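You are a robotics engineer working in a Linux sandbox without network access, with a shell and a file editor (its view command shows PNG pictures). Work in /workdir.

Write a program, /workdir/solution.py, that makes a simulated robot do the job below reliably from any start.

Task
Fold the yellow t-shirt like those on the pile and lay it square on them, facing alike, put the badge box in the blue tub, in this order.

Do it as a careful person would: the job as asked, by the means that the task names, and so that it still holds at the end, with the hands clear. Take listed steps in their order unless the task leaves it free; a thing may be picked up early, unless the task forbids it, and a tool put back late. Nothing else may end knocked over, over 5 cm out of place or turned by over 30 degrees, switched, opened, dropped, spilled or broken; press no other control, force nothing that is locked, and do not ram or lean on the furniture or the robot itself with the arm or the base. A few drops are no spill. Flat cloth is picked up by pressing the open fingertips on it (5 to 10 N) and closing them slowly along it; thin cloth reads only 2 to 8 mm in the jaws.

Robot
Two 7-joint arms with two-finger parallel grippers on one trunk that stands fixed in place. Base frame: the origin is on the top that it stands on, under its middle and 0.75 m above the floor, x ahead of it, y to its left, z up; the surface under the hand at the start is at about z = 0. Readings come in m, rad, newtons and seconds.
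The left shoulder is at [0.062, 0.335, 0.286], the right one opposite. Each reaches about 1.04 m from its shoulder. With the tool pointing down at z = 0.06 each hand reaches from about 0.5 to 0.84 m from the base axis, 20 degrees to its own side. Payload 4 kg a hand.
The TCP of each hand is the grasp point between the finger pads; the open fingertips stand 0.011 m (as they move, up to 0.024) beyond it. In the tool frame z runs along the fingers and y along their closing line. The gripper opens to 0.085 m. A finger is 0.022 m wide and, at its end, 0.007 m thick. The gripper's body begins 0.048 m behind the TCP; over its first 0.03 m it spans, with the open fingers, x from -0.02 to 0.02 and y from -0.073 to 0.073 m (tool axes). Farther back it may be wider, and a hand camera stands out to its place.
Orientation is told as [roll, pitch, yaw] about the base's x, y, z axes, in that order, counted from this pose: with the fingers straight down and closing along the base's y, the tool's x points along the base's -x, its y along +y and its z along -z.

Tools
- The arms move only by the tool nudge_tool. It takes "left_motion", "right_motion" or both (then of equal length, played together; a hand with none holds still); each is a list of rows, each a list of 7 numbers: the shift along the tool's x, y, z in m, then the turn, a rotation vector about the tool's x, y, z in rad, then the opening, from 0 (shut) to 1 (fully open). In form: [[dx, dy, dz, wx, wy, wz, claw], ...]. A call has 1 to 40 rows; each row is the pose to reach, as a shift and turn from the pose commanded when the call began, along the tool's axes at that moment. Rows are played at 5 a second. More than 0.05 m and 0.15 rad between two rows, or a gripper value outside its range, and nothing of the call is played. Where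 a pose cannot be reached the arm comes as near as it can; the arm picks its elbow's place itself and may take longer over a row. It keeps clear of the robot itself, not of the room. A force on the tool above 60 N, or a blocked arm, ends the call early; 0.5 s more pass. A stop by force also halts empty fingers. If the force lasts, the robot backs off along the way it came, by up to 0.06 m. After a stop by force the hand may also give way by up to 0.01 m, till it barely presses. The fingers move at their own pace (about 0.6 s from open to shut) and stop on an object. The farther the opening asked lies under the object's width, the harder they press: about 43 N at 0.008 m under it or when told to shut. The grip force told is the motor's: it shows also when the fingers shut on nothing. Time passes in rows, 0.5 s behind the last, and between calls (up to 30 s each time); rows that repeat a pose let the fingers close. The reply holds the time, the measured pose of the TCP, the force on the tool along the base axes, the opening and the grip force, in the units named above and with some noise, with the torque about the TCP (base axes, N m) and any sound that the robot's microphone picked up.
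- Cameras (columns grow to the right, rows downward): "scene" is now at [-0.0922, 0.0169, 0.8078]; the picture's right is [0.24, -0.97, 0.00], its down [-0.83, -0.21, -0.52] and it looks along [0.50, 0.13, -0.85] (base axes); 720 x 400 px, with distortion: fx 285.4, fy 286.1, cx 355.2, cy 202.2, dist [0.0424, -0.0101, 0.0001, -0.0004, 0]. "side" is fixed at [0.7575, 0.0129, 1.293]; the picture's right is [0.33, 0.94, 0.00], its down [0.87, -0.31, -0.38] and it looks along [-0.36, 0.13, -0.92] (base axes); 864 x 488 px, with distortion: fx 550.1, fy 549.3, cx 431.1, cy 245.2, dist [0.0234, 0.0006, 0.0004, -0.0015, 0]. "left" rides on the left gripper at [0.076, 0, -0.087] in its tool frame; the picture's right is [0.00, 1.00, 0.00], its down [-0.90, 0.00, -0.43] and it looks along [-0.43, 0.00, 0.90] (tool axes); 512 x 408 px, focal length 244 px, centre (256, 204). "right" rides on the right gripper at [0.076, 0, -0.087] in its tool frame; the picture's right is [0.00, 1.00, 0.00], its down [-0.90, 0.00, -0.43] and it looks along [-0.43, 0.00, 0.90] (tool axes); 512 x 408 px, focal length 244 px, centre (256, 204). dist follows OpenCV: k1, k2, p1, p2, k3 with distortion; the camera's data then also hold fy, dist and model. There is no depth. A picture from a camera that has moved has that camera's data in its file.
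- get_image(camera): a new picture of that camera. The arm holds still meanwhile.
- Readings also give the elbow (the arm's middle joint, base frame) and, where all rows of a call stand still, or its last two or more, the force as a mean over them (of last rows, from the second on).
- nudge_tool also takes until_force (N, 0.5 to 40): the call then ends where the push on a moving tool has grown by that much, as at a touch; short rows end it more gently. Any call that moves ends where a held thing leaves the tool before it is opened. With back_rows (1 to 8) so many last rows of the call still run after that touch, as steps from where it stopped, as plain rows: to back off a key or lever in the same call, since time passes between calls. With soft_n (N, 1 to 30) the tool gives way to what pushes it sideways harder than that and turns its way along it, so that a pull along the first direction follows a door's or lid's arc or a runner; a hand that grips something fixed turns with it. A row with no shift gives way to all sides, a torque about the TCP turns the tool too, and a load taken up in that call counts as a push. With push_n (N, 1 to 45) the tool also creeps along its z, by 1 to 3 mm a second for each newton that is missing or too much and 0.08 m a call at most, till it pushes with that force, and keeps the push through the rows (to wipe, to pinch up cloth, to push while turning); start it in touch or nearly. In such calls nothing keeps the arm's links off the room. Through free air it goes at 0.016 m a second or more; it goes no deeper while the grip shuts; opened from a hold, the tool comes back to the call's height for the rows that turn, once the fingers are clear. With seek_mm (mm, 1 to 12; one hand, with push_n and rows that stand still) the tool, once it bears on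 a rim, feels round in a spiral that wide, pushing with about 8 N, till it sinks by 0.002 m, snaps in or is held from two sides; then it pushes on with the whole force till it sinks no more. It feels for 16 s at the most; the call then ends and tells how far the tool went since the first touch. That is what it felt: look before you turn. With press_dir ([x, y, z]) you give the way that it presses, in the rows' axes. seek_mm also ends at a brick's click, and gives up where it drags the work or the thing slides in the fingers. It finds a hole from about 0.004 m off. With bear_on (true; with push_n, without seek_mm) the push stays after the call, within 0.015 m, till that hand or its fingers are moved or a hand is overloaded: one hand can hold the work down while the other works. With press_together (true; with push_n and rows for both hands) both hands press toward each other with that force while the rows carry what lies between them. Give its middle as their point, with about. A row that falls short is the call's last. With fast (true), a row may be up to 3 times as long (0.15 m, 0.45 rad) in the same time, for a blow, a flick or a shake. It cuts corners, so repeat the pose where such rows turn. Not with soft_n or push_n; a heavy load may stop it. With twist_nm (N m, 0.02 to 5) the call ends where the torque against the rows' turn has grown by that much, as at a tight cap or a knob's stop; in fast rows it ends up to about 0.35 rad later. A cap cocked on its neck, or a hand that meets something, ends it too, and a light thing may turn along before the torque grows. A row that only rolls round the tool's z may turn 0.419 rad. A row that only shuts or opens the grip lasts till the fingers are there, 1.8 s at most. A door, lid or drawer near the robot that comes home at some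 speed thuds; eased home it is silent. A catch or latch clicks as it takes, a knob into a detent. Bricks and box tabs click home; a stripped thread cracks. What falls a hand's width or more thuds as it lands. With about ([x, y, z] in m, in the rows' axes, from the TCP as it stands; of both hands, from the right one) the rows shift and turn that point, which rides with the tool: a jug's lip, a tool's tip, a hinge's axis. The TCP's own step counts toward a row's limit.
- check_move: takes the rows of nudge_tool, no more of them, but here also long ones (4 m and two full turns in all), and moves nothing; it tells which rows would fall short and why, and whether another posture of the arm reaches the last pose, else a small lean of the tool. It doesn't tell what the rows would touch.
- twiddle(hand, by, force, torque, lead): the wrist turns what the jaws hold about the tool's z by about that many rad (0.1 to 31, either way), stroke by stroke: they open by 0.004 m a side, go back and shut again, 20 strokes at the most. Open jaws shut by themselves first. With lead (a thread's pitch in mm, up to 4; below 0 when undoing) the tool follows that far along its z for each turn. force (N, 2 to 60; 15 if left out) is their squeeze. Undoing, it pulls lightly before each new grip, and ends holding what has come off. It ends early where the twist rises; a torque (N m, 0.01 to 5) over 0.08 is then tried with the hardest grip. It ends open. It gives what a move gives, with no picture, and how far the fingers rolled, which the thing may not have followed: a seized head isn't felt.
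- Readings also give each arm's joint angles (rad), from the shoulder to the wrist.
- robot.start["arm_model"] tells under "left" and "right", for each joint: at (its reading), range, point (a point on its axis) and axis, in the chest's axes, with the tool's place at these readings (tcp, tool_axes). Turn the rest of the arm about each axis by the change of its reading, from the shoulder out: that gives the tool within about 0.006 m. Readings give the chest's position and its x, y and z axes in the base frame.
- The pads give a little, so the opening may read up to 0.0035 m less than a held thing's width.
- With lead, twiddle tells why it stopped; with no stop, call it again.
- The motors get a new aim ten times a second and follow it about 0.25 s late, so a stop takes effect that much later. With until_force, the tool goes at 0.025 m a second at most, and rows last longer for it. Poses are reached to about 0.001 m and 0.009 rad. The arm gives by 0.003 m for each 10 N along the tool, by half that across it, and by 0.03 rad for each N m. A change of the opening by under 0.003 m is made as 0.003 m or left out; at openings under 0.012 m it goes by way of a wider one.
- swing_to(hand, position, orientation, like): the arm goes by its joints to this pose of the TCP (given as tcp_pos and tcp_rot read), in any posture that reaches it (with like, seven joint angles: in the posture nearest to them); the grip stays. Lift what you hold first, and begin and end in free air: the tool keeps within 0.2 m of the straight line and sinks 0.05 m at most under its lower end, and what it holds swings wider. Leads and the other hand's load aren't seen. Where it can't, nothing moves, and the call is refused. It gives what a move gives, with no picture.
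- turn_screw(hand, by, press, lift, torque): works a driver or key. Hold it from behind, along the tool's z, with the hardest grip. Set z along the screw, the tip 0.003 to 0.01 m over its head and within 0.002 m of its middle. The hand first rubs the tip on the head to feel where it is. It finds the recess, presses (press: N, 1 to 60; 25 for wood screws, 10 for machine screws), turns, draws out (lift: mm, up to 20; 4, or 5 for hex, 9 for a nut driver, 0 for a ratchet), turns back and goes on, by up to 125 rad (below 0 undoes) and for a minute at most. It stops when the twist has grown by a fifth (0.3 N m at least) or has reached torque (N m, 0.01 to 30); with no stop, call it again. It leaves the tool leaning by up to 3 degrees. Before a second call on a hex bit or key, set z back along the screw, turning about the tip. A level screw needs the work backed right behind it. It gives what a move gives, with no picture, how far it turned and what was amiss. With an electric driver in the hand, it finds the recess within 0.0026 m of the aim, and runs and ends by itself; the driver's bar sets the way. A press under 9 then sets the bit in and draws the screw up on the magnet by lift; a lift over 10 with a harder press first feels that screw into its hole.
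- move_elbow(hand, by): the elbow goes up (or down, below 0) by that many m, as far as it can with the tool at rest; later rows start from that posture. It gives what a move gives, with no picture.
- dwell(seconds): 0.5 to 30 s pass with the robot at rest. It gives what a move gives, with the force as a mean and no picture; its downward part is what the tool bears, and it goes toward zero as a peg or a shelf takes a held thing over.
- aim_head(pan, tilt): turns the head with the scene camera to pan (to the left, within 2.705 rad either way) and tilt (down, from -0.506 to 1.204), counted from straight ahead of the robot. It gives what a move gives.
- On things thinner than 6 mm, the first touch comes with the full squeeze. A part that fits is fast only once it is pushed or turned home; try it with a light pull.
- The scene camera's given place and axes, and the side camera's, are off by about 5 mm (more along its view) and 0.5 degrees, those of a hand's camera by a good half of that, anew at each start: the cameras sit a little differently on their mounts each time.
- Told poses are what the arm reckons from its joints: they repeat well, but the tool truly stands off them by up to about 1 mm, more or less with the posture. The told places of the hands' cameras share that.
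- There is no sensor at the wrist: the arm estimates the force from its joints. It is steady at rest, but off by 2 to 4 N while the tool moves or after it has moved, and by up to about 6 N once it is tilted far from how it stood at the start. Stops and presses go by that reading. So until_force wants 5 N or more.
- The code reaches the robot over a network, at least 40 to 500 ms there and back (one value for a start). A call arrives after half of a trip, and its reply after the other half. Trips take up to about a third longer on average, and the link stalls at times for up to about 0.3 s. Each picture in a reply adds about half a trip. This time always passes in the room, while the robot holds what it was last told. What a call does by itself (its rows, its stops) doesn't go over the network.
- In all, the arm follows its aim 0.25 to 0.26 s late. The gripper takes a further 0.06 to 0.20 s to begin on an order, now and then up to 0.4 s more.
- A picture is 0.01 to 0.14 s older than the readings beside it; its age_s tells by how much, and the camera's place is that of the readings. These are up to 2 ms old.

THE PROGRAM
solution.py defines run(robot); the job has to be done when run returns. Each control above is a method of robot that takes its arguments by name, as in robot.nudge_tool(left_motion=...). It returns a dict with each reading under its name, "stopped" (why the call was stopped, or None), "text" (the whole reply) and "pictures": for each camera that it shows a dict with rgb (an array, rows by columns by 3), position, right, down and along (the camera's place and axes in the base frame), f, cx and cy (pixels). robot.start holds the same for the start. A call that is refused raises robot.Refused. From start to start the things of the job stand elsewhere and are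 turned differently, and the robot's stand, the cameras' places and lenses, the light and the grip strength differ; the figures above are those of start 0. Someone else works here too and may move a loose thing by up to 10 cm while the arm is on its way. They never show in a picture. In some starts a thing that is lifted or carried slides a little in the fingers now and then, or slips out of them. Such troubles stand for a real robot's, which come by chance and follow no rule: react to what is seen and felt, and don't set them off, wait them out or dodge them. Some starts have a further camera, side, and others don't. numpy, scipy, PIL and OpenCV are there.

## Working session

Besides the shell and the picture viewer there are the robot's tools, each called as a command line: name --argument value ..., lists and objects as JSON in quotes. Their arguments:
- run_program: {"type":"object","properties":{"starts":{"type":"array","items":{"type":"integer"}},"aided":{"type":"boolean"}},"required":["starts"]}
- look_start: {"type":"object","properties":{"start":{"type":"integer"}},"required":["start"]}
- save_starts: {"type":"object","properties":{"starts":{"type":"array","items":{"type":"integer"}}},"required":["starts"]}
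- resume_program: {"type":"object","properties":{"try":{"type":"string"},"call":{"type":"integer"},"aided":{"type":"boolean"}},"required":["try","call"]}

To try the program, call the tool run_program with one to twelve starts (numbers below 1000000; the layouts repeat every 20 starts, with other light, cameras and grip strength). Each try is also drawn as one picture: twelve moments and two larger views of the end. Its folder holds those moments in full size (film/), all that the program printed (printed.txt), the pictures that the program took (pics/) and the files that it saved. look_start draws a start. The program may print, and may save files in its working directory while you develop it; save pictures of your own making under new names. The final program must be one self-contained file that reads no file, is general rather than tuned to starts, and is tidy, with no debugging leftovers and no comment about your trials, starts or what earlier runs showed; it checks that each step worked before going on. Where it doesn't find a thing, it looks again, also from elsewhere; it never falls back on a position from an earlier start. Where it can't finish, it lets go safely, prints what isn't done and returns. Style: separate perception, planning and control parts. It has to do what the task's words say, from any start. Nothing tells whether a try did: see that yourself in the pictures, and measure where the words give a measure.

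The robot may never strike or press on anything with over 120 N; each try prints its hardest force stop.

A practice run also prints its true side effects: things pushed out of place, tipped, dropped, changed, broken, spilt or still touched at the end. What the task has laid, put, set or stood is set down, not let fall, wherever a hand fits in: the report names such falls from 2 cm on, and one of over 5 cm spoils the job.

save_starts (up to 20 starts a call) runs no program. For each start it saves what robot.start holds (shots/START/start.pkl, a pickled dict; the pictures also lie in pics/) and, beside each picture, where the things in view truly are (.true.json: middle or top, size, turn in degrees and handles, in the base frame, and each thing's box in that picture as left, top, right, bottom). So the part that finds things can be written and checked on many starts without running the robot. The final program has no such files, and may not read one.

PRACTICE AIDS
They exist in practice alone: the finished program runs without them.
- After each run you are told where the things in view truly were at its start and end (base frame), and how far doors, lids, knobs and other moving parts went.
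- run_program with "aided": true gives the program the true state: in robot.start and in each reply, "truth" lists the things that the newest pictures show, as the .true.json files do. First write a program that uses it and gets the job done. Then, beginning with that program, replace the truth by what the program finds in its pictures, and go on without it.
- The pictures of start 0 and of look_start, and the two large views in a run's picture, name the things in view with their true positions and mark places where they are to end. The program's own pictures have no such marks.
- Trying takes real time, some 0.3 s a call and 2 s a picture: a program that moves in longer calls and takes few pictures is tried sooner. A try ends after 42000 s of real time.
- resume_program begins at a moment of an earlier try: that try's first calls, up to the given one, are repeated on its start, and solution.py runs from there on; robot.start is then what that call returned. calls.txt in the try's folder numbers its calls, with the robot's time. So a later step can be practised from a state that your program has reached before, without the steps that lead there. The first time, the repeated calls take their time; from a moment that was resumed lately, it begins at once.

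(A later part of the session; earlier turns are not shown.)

```bash
cd /workdir && cat src/c_planning.py src/d_control.py
```

```text
# ================================================================ planning
# A waypoint holds the place of the shut fingertips, the azimuth that the fingers point to, their
# dip below level, their roll, and the gap between the jaws. With no roll the jaws close along a
# level line and the camera is on top or on the far side. Yaw is where the camera's side points
# when the tool is set upright; the jaws close across it.

PINCH_GAP = 0.045
DEEP_PINCH_GAP = 0.07           # gathers a ridge tall enough to take the layer underneath along
EDGE_GRIP = 0.018               # how far inside the cloth's edge a finger's middle is set
ELBOWS_OUT = 40.0               # how far the tools lean apart when one hand is behind the other
HANGING_SKEW = 0.008            # how far the halved shirt's far side hangs toward the collar
LOOP_ROOM, LOOP_TURN = 0.02, 4.0    # the first flap is laid so far out, most where its fold stands in a loop
TRAILING = 35.0                 # how far they lean over while they tuck a flap under


def tool_axes(azimuth, dip, roll):
    a, d = np.radians([azimuth, dip])
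    z = np.array([np.cos(d) * np.cos(a), np.cos(d) * np.sin(a), -np.sin(d)])
    x = np.array([np.sin(d) * np.cos(a), np.sin(d) * np.sin(a), np.cos(d)])
    return np.stack([x, np.cross(z, x), z], 1) @ Rotation.from_rotvec([0, 0, np.radians(roll)]).as_matrix()


def tip_shortfall(gap):
    """How far the fingertips stand back from their shut place at this gap."""
    return float(np.interp(gap, [0.013, 0.029, 0.042, 0.059, 0.072, 0.085], [0, 0.0004, 0.002, 0.005, 0.0083, 0.013]))


def outward(hand, point):
    return heading(np.asarray(point)[:2] - SHOULDER[hand][:2])


def steepest_dip(hand, point, azimuth, lean=125.0, wish=90.0):
    """The dip nearest to a wish that keeps the wrist in easy reach, and by how much that fails."""
    dips = np.arange(90 - lean, 90.1 + min(lean, 35), 0.5)
    d = np.radians(dips)
    fingers = np.c_[np.outer(np.cos(d), direction(azimuth)), -np.sin(d)]
    wrists = np.asarray(point) - WRIST_TO_TIP * fingers - SHOULDER[hand]
    reach = np.linalg.norm(wrists, axis=1)
    level = np.linalg.norm(wrists[:, :2], axis=1)
    at_wrist = np.arccos(np.clip((reach ** 2 + FOREARM ** 2 - UPPER_ARM ** 2) / (2 * reach * FOREARM), -1, 1))
    slope = np.arctan2(wrists[:, 2], level) - at_wrist
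    forearms = np.c_[wrists[:, :2] * (np.cos(slope) / level)[:, None], np.sin(slope)]
    bend = np.degrees(np.arccos(np.clip((forearms * fingers).sum(1), -1, 1)))
    excess = (np.maximum(np.maximum(reach - WRIST_REACH[1], WRIST_REACH[0] - reach), 0)
              + 0.0035 * np.maximum(bend - WRIST_BEND, 0))
    best = np.argmin(excess * 1e5 + abs(dips - wish))
    return float(dips[best]), float(excess[best])


def upright(hand, point, yaw=None, gap=0.0, aside=0.0):
    """The waypoint at a point with the tool as upright as the arm allows.

    With `aside`, up to 1, the tool leans toward the arm's own side, to leave room for the other arm.
    """
    azimuth = outward(hand, point)
    azimuth += aside * (-90 * SIDE[hand] - azimuth) / 2
    roll = 0.0 if yaw is None else np.clip(azimuth - yaw, -WRIST_ROLL, WRIST_ROLL)
    return np.array([*point, azimuth, steepest_dip(hand, point, azimuth, wish=90 - aside * ELBOWS_OUT)[0], roll, gap])


def shifted(waypoint, by=(0, 0, 0), gap=None):
    return np.r_[waypoint[:3] + by, waypoint[3:6], waypoint[6] if gap is None else gap]


def leaning(waypoint, azimuth, lean, share):
    """The waypoint with its fingers turned some share of the way to a lean toward an azimuth."""
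    if not share:
        return waypoint
    level = (1 - share) * tool_axes(*waypoint[3:6])[:2, 2] + share * np.sin(np.radians(lean)) * direction(azimuth)
    return np.r_[waypoint[:3], heading(level), np.degrees(np.arccos(norm(level))),
                 waypoint[5] + heading(level) - waypoint[3], waypoint[6]]


def easy_yaw(hand, point, yaw, turn=0.0):
    """Of a yaw and its opposite, the one that needs less roll halfway through a coming turn."""
    easiest = outward(hand, point) - turn / 2
    return easiest + wrap(yaw - easiest, 180)


def viewpoint(hand, point, height, yaw=None):
    """The waypoint at a height from which a hand's camera has a point of the table in full sight."""
    def miss(spot):
        waypoint = upright(hand, at_height(spot, height), yaw)
        axes = tool_axes(*waypoint[3:6])
        camera, sight = waypoint[:3] + axes @ CAMERA, axes @ SIGHT
        cramped = max(0.29 - norm(spot - SHOULDER[hand][:2]), 0)
        return norm(point - (camera - sight * camera[2] / sight[2])[:2]) + 10 * cramped

    best = np.asarray(point, float)
    for step in (0.08, 0.08, 0.04, 0.02, 0.01):
        best = min(best + grid((-step, -step), (1.5 * step, 1.5 * step), step).reshape(-1, 2), key=miss)
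    return upright(hand, at_height(best, height), yaw, OPEN)


def touching(hand, point, yaw, gap):
    """The waypoint with both open fingertips just on a level point, as near to a yaw as reach allows."""
    for turn in sorted(range(-90, 91, 10), key=abs):
        azimuth = easy_yaw(hand, point, yaw + turn)
        dip, excess = steepest_dip(hand, point, azimuth, lean=25.0)
        if excess < 0.008:
            fingers = tool_axes(azimuth, dip, 0)[:, 2]
            edge = (0, 0, FINGER_WIDTH / 2 * abs(np.cos(np.radians(dip))))
            return np.array([*(point + tip_shortfall(gap) * fingers + edge), azimuth, dip, azimuth - yaw - turn, gap])
    raise Trouble('a spot on the table is out of reach')


def resample(keys, rows, calm):
    """One key a row along straight legs. `calm` rows are averaged, so hanging cloth does not swing."""
    times = np.r_[0, np.cumsum(rows)]
    count = max(1, int(np.ceil(times[-1] - 1e-6)))
    track = np.array([np.interp(np.linspace(0, times[-1], count + 1)[1:], times, column) for column in keys.T]).T
    padded = np.vstack([keys[:1]] * (calm - 1) + [track] + [keys[-1:]] * (calm - 1))
    return np.array([padded[i:i + calm].mean(0) for i in range(count + calm - 1)])


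class Hold:
    """Two hands that keep a line of cloth taut.

    A stance is the line's middle and its heading from the right hand to the left one. A fifth number,
    up to 1, makes the fingers point to the left of that line. `twist` is each tool's yaw from the heading.
    """

    def __init__(self, waypoints):
        left, right = waypoints['left'], waypoints['right']
        self.stance = np.r_[(left[:3] + right[:3]) / 2, wrap(heading(left - right) - 90) + 90]
        self.span = norm((left - right)[:2])
        self.twist = {hand: waypoints[hand][3] - waypoints[hand][5] - self.stance[3] for hand in HANDS}

    def waypoints(self, stance):
        *middle, line, trail = np.r_[stance, 0][:5]
        half = np.r_[direction(line), 0] * self.span / 2
        aside = direction(line)[0] ** 2 * min(middle[2] / 0.3, 1)
        return {hand: leaning(upright(hand, middle + SIDE[hand] * half, line + self.twist[hand], 0.0, aside),
                              line + 90, TRAILING, trail) for hand in HANDS}

    def tracks(self, stances, speed, calm):
        keys = np.array([np.r_[stance, 0][:5] for stance in (self.stance, *stances)])
        steps = np.diff(keys, axis=0)
        travel = np.linalg.norm(steps[:, :3], axis=1) + abs(np.radians(steps[:, 3])) * max(self.span / 2, 0.25)
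        rows = [self.waypoints(stance) for stance in resample(keys, travel / (speed * ROW_TIME) + 1e-6, calm)]
        return {hand: np.array([row[hand] for row in rows]) for hand in HANDS}


def hanging_pose(hand, z):
    """Where one hand holds the shirt up, in sight of the head and in reach of the other hand."""
    point, azimuth = (0.60, 0.08 * SIDE[hand], z), -45.0 * SIDE[hand]
    return np.array([*point, azimuth, steepest_dip(hand, point, azimuth)[0], 0.0, 0.0])


def reaching_in(hand, point, back, gap):
    """The level pose, camera down and some way back from a point, in which a hand takes hanging cloth."""
    azimuth = -65.0 * SIDE[hand]
    return np.array([*(point - back * np.r_[direction(azimuth), 0]), azimuth, 0.0, -180.0 * SIDE[hand], gap])


def wheel(start, end, riser):
    """Legs that turn the line between two grips over, without slack or strain; `riser` goes up."""
    sinker = OTHER[riser]
    lines = [pose[riser][:3] - pose[sinker][:3] for pose in (start, end)]
    angles = [np.arctan2(line[1] * SIDE[riser], -line[2]) for line in lines]
    legs = []
    for share in np.linspace(0, 1, 5)[1:]:
        leg = {hand: start[hand] + share * (end[hand] - start[hand]) for hand in HANDS}
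        middle = (leg[riser][:3] + leg[sinker][:3]) / 2
        angle = np.interp(share, (0, 1), angles)
        half = np.interp(share, (0, 1), [norm(line[1:]) / 2 for line in lines])
        for hand, sign in ((riser, 1), (sinker, -1)):
            leg[hand][1:3] = middle[1:] + sign * half * np.array([np.sin(angle) * SIDE[riser], -np.cos(angle)])
            leg[hand][4] = min(leg[hand][4], steepest_dip(hand, leg[hand][:3], leg[hand][3])[0])
        legs.append(leg)
    return legs


def shoulder_spots(cloth, place):
    """Where to pinch the shoulders: as far apart as their edges lie flat and free."""
    spots = []
    for side in (1, -1):
        edge = top_edge(side * np.arange(0.1, 0.23, 0.005))
        flat = edge[np.cumprod(abs(cloth.distance(place.world(edge))) < 0.01) > 0]
        u = side * max(abs(flat[:, 0]).max(initial=0) - 0.035, 0.11)
        spots.append(cloth.edge(place.world(top_edge(u)), -place.axes[1], 0.02)
                     + (EDGE_GRIP + PINCH_GAP / 2) * place.axes[1])
    return spots


def seam_spots(cloth, place, v):
    """Where to pinch the side seams at some v."""
    return [cloth.edge(place.world((side * HALF_WIDTH, v)), side * place.axes[0], 0.09) - side * EDGE_GRIP * place.axes[0]
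            for side in (1, -1)]


def fold_line_pinches(spots, goal):
    """For each hand its spot and yaw, to gather a ridge along the line between two spots.

    `goal` is the heading that the hold is going to have.
    """
    right, left = sorted(spots, key=lambda spot: spot[1])
    line = heading(left - right)
    return {hand: (spot, easy_yaw(hand, spot, line, goal - line)) for hand, spot in (('left', left), ('right', right))}


def zigzag(pile, grips):
    """Stances that let the half-folded shirt down on the pile with both sides tucked under.

    `grips` are the two pinches in the shirt's own coordinates. The long side hangs lowest: its sleeve
    lands first and is laid out to the pile's edge, then the hands come back over it.
    """
    target = collar_place(pile)
    u, v = np.mean(grips, 0) - (DEEP_PINCH_GAP / 2, 0)      # of the cloth at the fingertips
    edge = pile.size[1] / 2
    landing, hanging = HALF_SPAN - 2 * edge - LOOP_ROOM, u + HALF_SPAN
    path = [(landing, hanging + 0.05, 0), (landing, hanging + 0.02, 0), (-edge - 0.01, u + edge - 0.022 + LOOP_ROOM, 0),
            (0.0, u, 1), (u - 0.01, 0.03, 1), (u, 0.022, 1)]
    return [np.r_[target.world((across, v + HANGING_SKEW * (1 - back))), pile.top + height,
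                  wrap(pile.angle - 90) + 90 + LOOP_TURN * (1 - back), back] for across, height, back in path]

# ================================================================ control

class Rig:
    """Both arms and the head, driven through waypoints."""

    def __init__(self, robot):
        self.robot = robot
        self.state = robot.start
        self.now = {}
        for hand in HANDS:
            self.now[hand] = np.array([0, 0, 0, 0, 90, 180, min(self.gap(hand), OPEN)], float)
            self._adopt_measured(hand)

    def _order(self, control, **arguments):
        try:
            self.state = control(**arguments)
        except self.robot.Refused as refusal:
            raise Trouble(f'the robot refused a move ({refusal})') from refusal

    def gap(self, hand):
        return float(self.state[hand + '_width'])

    def holds_cloth(self, hand):
        return self.now[hand][6] == 0 and self.gap(hand) > 0.0003

    def force(self, hand):
        return np.array(self.state[hand + '_force'], float)

    def tip(self, hand):
        return self.now[hand][:3].copy()

    def _measured(self, hand):
        axes = Rotation.from_euler('xyz', self.state[hand + '_tcp_rot']).as_matrix() @ FINGERS_DOWN
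        return np.array(self.state[hand + '_tcp_pos']) + TIP * axes[:, 2], axes

    def _adopt_measured(self, hand):
        tip, axes = self._measured(hand)
        guess = self.now[hand][3:6].copy()

        def misfit(angles):
            return np.r_[Rotation.from_matrix(axes.T @ tool_axes(*angles)).as_rotvec(), 5e-4 * (angles - guess)]

        self.now[hand] = np.r_[tip, least_squares(misfit, guess).x, self.now[hand][6]]

    def swing(self, hand, waypoint):
        """Go to a waypoint by the joints, into the posture with the elbow up."""
        axes = tool_axes(*waypoint[3:6])
        self._order(self.robot.swing_to, hand=hand, position=(waypoint[:3] - TIP * axes[:, 2]).tolist(),
                    orientation=Rotation.from_matrix(axes @ FINGERS_DOWN).as_euler('xyz').tolist(),
                    like=[-float(np.radians(waypoint[3])) * SIDE[hand], 0.3, 0.0, 1.5, 0.0, 1.3, 0.0])
        self.now[hand] = np.r_[waypoint[:6], self.now[hand][6]]
        self._adopt_measured(hand)

    def unwind(self, hand, waypoint):
        """Swing to a waypoint, or to one near it if the robot finds no way there."""
        for shift in ((0, 0, 0), (0, 0, -0.06), (-0.06, 0, -0.03), (-0.03, -0.08, -0.03)):
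            try:
                return self.swing(hand, upright(hand, waypoint[:3] + shift))
            except Trouble as trouble:
                print(f'Trying again: {trouble}.')
        raise Trouble(f'the {hand} arm cannot be unwound')

    def settle(self, goals):
        """Go to waypoints with empty hands, and straighten an arm that has wound itself up."""
        self.hop(goals)
        for hand, waypoint in goals.items():
            joints = self.state[hand + '_joint angles']
            if joints[1] < -0.1 or max(abs(joints[2]), abs(joints[4])) > 1.3:
                self.unwind(hand, waypoint)
                self.hop({hand: waypoint})

    def _rows(self, hand, track):
        """Rows for nudge_tool, and whether they are too long for plain rows."""
        track = np.vstack([self.now[hand], track])
        axes = np.array([tool_axes(*waypoint[3:6]) for waypoint in track])
        tcps = track[:, :3] - TIP * axes[:, :, 2]
        turns = Rotation.from_matrix(axes[0].T @ axes)
        too_long = (np.linalg.norm(np.diff(tcps, axis=0), axis=1).max() > 0.049
                    or (turns[:-1].inv() * turns[1:]).magnitude().max() > 0.145)
        rows = np.c_[(tcps - tcps[0]) @ axes[0], turns.as_rotvec(), np.clip(track[:, 6] / OPEN, 0, 1)]
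        return rows[1:].tolist(), bool(too_long)

    def _split_sharp_turns(self, tracks):
        """The tracks with rows put in wherever one row would turn a tool too far."""
        full = {hand: np.vstack([self.now[hand], track]) for hand, track in tracks.items()}
        turns = [Rotation.from_matrix([tool_axes(*waypoint[3:6]) for waypoint in track]) for track in full.values()]
        parts = np.ceil(np.max([(r[:-1].inv() * r[1:]).magnitude() for r in turns], 0) / 0.36 + 1e-9)
        return {hand: resample(track, parts, 1) for hand, track in full.items()}

    def play(self, tracks, **options):
        """Play one waypoint a row; tell whether the hands arrived. Options go to nudge_tool."""
        tracks = self._split_sharp_turns(tracks)
        for first in range(0, len(next(iter(tracks.values()))), 40):
            arguments = dict(options)
            for hand, track in tracks.items():
                arguments[hand + '_motion'], too_long = self._rows(hand, track[first:first + 40])
                if too_long:
                    arguments['fast'] = True
            self._order(self.robot.nudge_tool, **arguments)
            arrived = not self.state['stopped']
            for hand, track in tracks.items():
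                self.now[hand] = track[first:first + 40][-1].copy()
                tip, axes = self._measured(hand)
                askew = Rotation.from_matrix(axes.T @ tool_axes(*self.now[hand][3:6])).magnitude()
                arrived = arrived and norm(tip - self.tip(hand)) < 0.015 and askew < 0.08
            for hand in tracks:
                astray = norm(self._measured(hand)[0] - self.tip(hand)) > 0.003 and norm(self.force(hand)) < 4
                if options or astray or not arrived:
                    self._adopt_measured(hand)
            if not arrived:
                return False
        return True

    def try_move(self, *legs, speed=0.4, calm=1, **options):
        """Play legs in turn. A leg maps hands to waypoints and may set its 'speed' and least 'rows'."""
        hands = [hand for hand in HANDS if any(hand in leg for leg in legs)]
        keys, rows = [np.array([self.now[hand] for hand in hands])], []
        for leg in legs:
            keys.append(np.array([leg.get(hand, last) for hand, last in zip(hands, keys[-1])]))
            step = keys[-1] - keys[-2]
            turn = abs(np.c_[step[:, 3:6], step[:, 3] - step[:, 5]]).max()
            travel = np.linalg.norm(step[:, :3], axis=1).max() / (leg.get('speed', speed) * ROW_TIME)
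            rows.append(np.ceil(max(leg.get('rows', 1), travel, turn / 16) - 1e-6))
        track = resample(np.reshape(keys, (len(keys), -1)), rows, calm)
        return self.play({hand: track[:, 7 * i:7 * i + 7] for i, hand in enumerate(hands)}, **options)

    def move(self, *legs, **options):
        if not self.try_move(*legs, **options):
            raise Trouble('an arm did not get to its place')

    def hop(self, goals, *legs, clearance=0.11):
        """Go to waypoints by way of a safe height, then play further legs."""
        def raised(waypoints):
            return {hand: shifted(waypoints[hand], (0, 0, max(clearance - waypoints[hand][2], 0))) for hand in goals}

        route = [leg for leg, end in ((raised(self.now), self.now), (raised(goals), goals))
                 if any(end[hand][2] < clearance - 0.005 for hand in goals)]
        self.move(*route, goals, *legs)

    def carry(self, hold, *stances, speed=0.3, calm=6):
        """Take a two-handed hold through stances, easing in from the tools' present poses."""
        tracks = hold.tracks(stances, speed, calm)
        for hand, track in tracks.items():
            fade = np.linspace(1, 0, min(len(track), 8) + 1)[1:, None]
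            track[:len(fade), :6] += fade * (self.now[hand] - hold.waypoints(hold.stance)[hand])[:6]
        hold.stance = np.array(stances[-1], float)
        for _ in range(3):
            if self.play(tracks):
                return
            if not all(self.holds_cloth(hand) and norm(self.force(hand)) < 15 for hand in HANDS):
                break
            reached = sum(np.linalg.norm(tracks[hand][:, :3] - self.tip(hand), axis=1) for hand in HANDS).argmin()
            tracks = {hand: track[min(reached + 1, len(track) - 1):] for hand, track in tracks.items()}
        raise Trouble('the hands did not get to their place with the shirt')

    def tauten(self, hold, span):
        """Lift a hold that is too narrow, and widen it to a span or till the cloth between the hands pulls."""
        if span - hold.span < 0.008:
            return
        self.carry(hold, hold.stance + (0, 0, 0.04, 0), calm=1)
        step = np.r_[direction(hold.stance[3]), 0] * (span - hold.span) / 2
        arrived = self.try_move({hand: shifted(self.now[hand], SIDE[hand] * step) for hand in HANDS},
                                speed=0.02, until_force=5)
        hold.span = norm(self.tip('left') - self.tip('right')) - (0 if arrived else 0.005)

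    def withdraw(self):
        """Take the open hands up and aside."""
        self.hop({hand: upright(hand, (0.42, 0.35 * SIDE[hand], 0.35), gap=OPEN) for hand in HANDS})

    def _limbs(self, camera):
        """Capsules round the parts of the arms that may stand in a camera's way."""
        limbs = []
        for hand in HANDS:
            if hand != camera:
                tip, axes = self._measured(hand)
                elbow, wrist = np.array(self.state[hand + '_elbow']), tip - WRIST_TO_TIP * axes[:, 2]
                palm = tip - 0.11 * axes[:, 2]
                limbs += [(at_height(SHOULDER[hand], 0), SHOULDER[hand], 0.06), (SHOULDER[hand], elbow, 0.075),
                          (elbow, wrist, 0.07), (wrist, palm, 0.06), (palm, palm + 0.08 * axes[:, 0], 0.06),
                          (palm, tip - 0.02 * axes[:, 2], 0.04 + self.gap(hand) / 2)]
        return limbs

    def look(self, camera):
        picture = self.robot.get_image(camera=camera)['pictures'][camera]
        return View(picture, self._limbs(camera), self.gap(camera) if camera in HANDS else None)

    def aim_head(self, point):
        offset = np.asarray(point, float) - HEAD
        self._order(self.robot.aim_head, pan=float(np.arctan2(offset[1], offset[0])),
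                    tilt=float(np.arctan2(-offset[2], norm(offset[:2]))))
```

```bash
cd /workdir && cat src/e_desk.py
```

```text
# ================================================================ the job: the rigid things

LEFT_ZONE = np.array([[0.1, 0.3], [0.76, 0.94]])    # where the pile, the box and the tub are sought
RIGHT_ZONE = np.array([[0.2, -0.45], [0.6, 0.05]])  # where the basket's middle is sought
BASKET_ASIDE = -0.375           # y of the basket's middle while the shirt is spread out
PILE_NEAR = 0.325               # y of the pile's middle where both hands reach over it
FREE_UP_TO = 0.40               # y up to which the table is needed for the shirt
OTHER_LOOKS = (((0.0, 0.0), 0.0), ((0.03, -0.06), 0.08), ((-0.06, 0.05), 0.08), ((0.0, -0.12), 0.14))


class Desk:
    """Finds the rigid things, makes room among them, puts them back and moves the box."""

    def __init__(self, rig):
        self.rig = rig
        self.pile = self.basket = self.box = self.tray = self.tub = None
        self.homes = {}
        self.ink = None                 # the print on the pile's topmost shirt
        self.shirt_end = TABLE[0, 1]    # y up to which yellow cloth is not the pile's

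    # ---------------------------------------------------------------- finding

    def search(self, hand, name, point, height, finder, yaw=0.0):
        for shift, rise in OTHER_LOOKS:
            self.rig.hop({hand: viewpoint(hand, np.add(point, shift), height + rise, yaw)})
            found = finder(self.rig.look(hand))
            if found is not None:
                return found
        raise Trouble(f'the {name} is not to be seen')

    def find_pile(self, near, top):
        zone = (np.maximum(near - (0.3, 0.25), (0.0, self.shirt_end)), np.minimum(near + (0.3, 0.25), TABLE[1] + 0.02))
        self.pile = self.search('left', 'pile', near, 0.4, lambda view: find_pile(view, zone, top), 90.0)
        return self.pile

    def find_basket(self):
        middle = RIGHT_ZONE.mean(0)
        self.basket = self.search('right', 'basket', self.basket.origin if self.basket else middle, 0.42,
                                  lambda view: find_rim(view, BASKET, middle, 0.25, np.arange(-40, 41, 2)))
        return self.basket

    def find_small_thing(self, name, last, colour, size, foot):
        """Find the box or the tub from close by; if it is not known yet, from afar first."""
        def finder(view):
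            return find_block(view, colour, size, foot, LEFT_ZONE)

        last = last or self.search('left', name, LEFT_ZONE.mean(0) + (0.17, 0), 0.36, finder)
        return self.search('left', name, last.origin, 0.2, finder)

    def find_box(self):
        self.box = self.find_small_thing('badge box', self.box, is_red, BOX, FLOOR_THICKNESS)
        return self.box

    def find_tub(self):
        self.tub = self.find_small_thing('blue tub', self.tub, is_blue, TUB, 0.0)
        return self.tub

    def find_tray(self):
        near = (self.tray or self.box).origin
        self.tray = self.search('left', 'tray', near, 0.22,
                                lambda view: find_rim(view, TRAY, near, 0.11, np.arange(-90, 90, 4)))
        return self.tray

    def survey(self):
        """Find everything, and feel how high the pile is."""
        self.rig.unwind('right', viewpoint('right', RIGHT_ZONE.mean(0), 0.42))
        self.rig.unwind('left', viewpoint('left', LEFT_ZONE.mean(0) + (0.17, 0), 0.36))
        self.rig.aim_head((0.55, 0.085, 0.07))
        self.find_tub()
        self.find_box()
        self.find_tray()
        pile = self.find_pile(LEFT_ZONE.mean(0) + (-0.04, 0.1), 0.04)
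        above = upright('left', at_height(pile.origin, pile.top + 0.04), 0.0)
        self.rig.hop({'left': above})
        self.rig.try_move({'left': shifted(above, (0, 0, -0.07))}, speed=0.025, until_force=6)
        self.homes['pile'] = self.find_pile(pile.origin, self.rig.tip('left')[2]).origin.copy()
        self.ink = read_print(self.rig.look('left'), self.pile)

    # ---------------------------------------------------------------- sliding

    def push(self, hand, x, start, end, z, yaw):
        """Push along y with both open fingertips."""
        down, there = (upright(hand, (x, y, z - tip_shortfall(OPEN)), yaw, OPEN) for y in (start, end))
        back = shifted(there, (0, 0.012 * np.sign(start - end), 0))
        self.rig.hop({hand: shifted(down, (0, 0, 0.08))}, clearance=0.18)
        self.rig.try_move({hand: down}, speed=0.025, until_force=8)
        if self.rig.tip(hand)[2] < down[2] + 0.003:
            self.rig.move({hand: down}, {hand: there, 'speed': 0.1}, {hand: back}, {hand: shifted(back, (0, 0, 0.18))})

    def slide_basket(self, y):
        """Push the basket's left wall from outside or inside till its middle is at y."""
        for _ in range(4):
            basket = self.find_basket()
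            self.homes.setdefault('basket', basket.origin.copy())
            if abs(basket.origin[1] - y) < 0.022:
                return
            side = np.sign(basket.origin[1] - y)
            wall = basket.origin[1] + BASKET[1] / 2
            end = y + BASKET[1] / 2 + side * (FINGER_WIDTH / 2 + 0.002)
            self.push('right', basket.origin[0], wall + side * 0.035, end, 0.016, 90.0)
            basket.origin[1] = y
        raise Trouble('the basket does not slide')

    def slide_board(self, y):
        """Push the board under the pile till its middle is at y."""
        for _ in range(4):
            x, now = self.find_pile(self.pile.origin, self.pile.top).origin
            if abs(now - y) < 0.035:
                return
            side = np.sign(now - y)
            edge = side * (BOARD[1] + FINGER_WIDTH) / 2
            self.push('left', x, now + edge + side * 0.025, y + edge, 0.0015, 90.0 * side)
            self.pile.origin[1] += y - now
        raise Trouble('the board does not slide')

    def send_board_home(self):
        if abs(self.pile.origin[1] - self.homes['pile'][1]) > 0.05:
            self.slide_board(self.homes['pile'][1])

    def slide_tray(self, goal):
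        """Drag the tray to a point by the box that stands in it."""
        for _ in range(4):
            tray = self.find_tray()
            self.homes.setdefault('tray', tray.origin.copy())
            if norm(tray.origin - goal) < 0.015:
                return
            self.grip_box()
            if not tray.covers(self.box.origin, -0.02):
                self.set_box_down(tray)
            grip = self.rig.now['left']
            play = 0.011 * unit(goal - tray.origin)
            ends = [upright('left', at_height(point, grip[2]), grip[3] - grip[5], grip[6]) for point in (goal + play, goal)]
            self.rig.move(*({'left': end} for end in ends), speed=0.06)
            self.let_box_go()
            tray.origin, self.box.origin = goal, goal
        raise Trouble('the tray does not slide')

    def make_room(self):
        corners = np.vstack([self.tray.corners(), self.box.corners()])
        board_end = Block(*self.pile.origin, self.pile.angle, BOARD).corners()[:, 0].max()
        if corners[:, 0].min() < board_end + 0.01 or corners[:, 1].min() < FREE_UP_TO:
            extent = np.ptp(self.tray.corners(), axis=0) / 2
            self.slide_tray(np.array([max(self.tray.origin[0], board_end + 0.025 + extent[0]),
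                                      self.tub.corners()[:, 1].min() - 0.012 - extent[1]]))
        self.slide_basket(BASKET_ASIDE)

    def put_back(self):
        self.rig.withdraw()
        self.slide_board(self.homes['pile'][1])
        self.slide_basket(self.homes['basket'][1])
        if 'tray' in self.homes:
            self.slide_tray(self.homes['tray'])

    def let_go(self):
        """Stand the box on whatever is under it, if it is in the hand, and lift the hands."""
        if self.holds_box():
            self.rig.try_move({'left': shifted(self.rig.now['left'], (0, 0, -0.07))}, speed=0.02, until_force=6)
            self.let_box_go()
        self.rig.withdraw()

    # ---------------------------------------------------------------- the box

    def holds_box(self):
        gap = self.rig.gap('left')
        return abs(gap - BOX[1]) < 0.007 and self.rig.state['left_grip_force'] > 5

    def grip_box(self):
        for _ in range(5):
            box = self.find_box()
            yaw = easy_yaw('left', box.origin, box.angle)
            above, down = (upright('left', at_height(box.origin, z), yaw, OPEN) for z in (box.top + 0.02, 0.014))
            self.rig.hop({'left': above})
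            again = find_block(self.rig.look('left'), is_red, BOX, FLOOR_THICKNESS, LEFT_ZONE)
            if again is None or norm(again.origin - box.origin) > 0.01:
                continue
            if self.rig.try_move({'left': down}, speed=0.025, until_force=8):
                self.rig.move({'left': shifted(down, gap=BOX[1] - 0.004), 'rows': 4}, {'rows': 2})
                if self.holds_box():
                    return
            self.let_box_go()
        raise Trouble('the badge box cannot be gripped')

    def set_box_down(self, vessel):
        """Carry the box low over the rims and lower it into the tray or the tub till it stands."""
        grip = self.rig.now['left'].copy()
        over = upright('left', at_height(vessel.origin, grip[2] + TUB[2] + 0.008),
                       easy_yaw('left', vessel.origin, vessel.angle), grip[6])
        self.rig.move({'left': shifted(grip, (0, 0, over[2] - grip[2]))}, {'left': over}, speed=0.12)
        if not self.holds_box():
            raise Trouble('the badge box slipped out')
        self.rig.try_move({'left': shifted(over, (0, 0, grip[2] - over[2] - 0.008))}, speed=0.02, until_force=6)
        if self.rig.tip('left')[2] > grip[2] + 0.02:
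            self.rig.hop({'left': shifted(grip, (0, 0, 0.01))}, {'left': grip, 'speed': 0.03}, clearance=over[2])
            raise Trouble('the badge box did not go in')
        self.box.origin = vessel.origin.copy()

    def let_box_go(self):
        loose = shifted(self.rig.now['left'], gap=max(self.rig.gap('left'), BOX[1] + 0.014))
        self.rig.move({'left': loose}, {'rows': 2}, {'left': shifted(loose, (0, 0, 0.09)), 'speed': 0.15})

    def put_box_in_tub(self):
        for _ in range(4):
            tub = self.find_tub()
            if tub.covers(self.find_box().origin, -0.015):
                return
            self.grip_box()
            try:
                self.set_box_down(tub)
            except Trouble as trouble:
                print(f'Trying again: {trouble}.')
            self.let_box_go()
        raise Trouble('the badge box does not stay in the tub')
```

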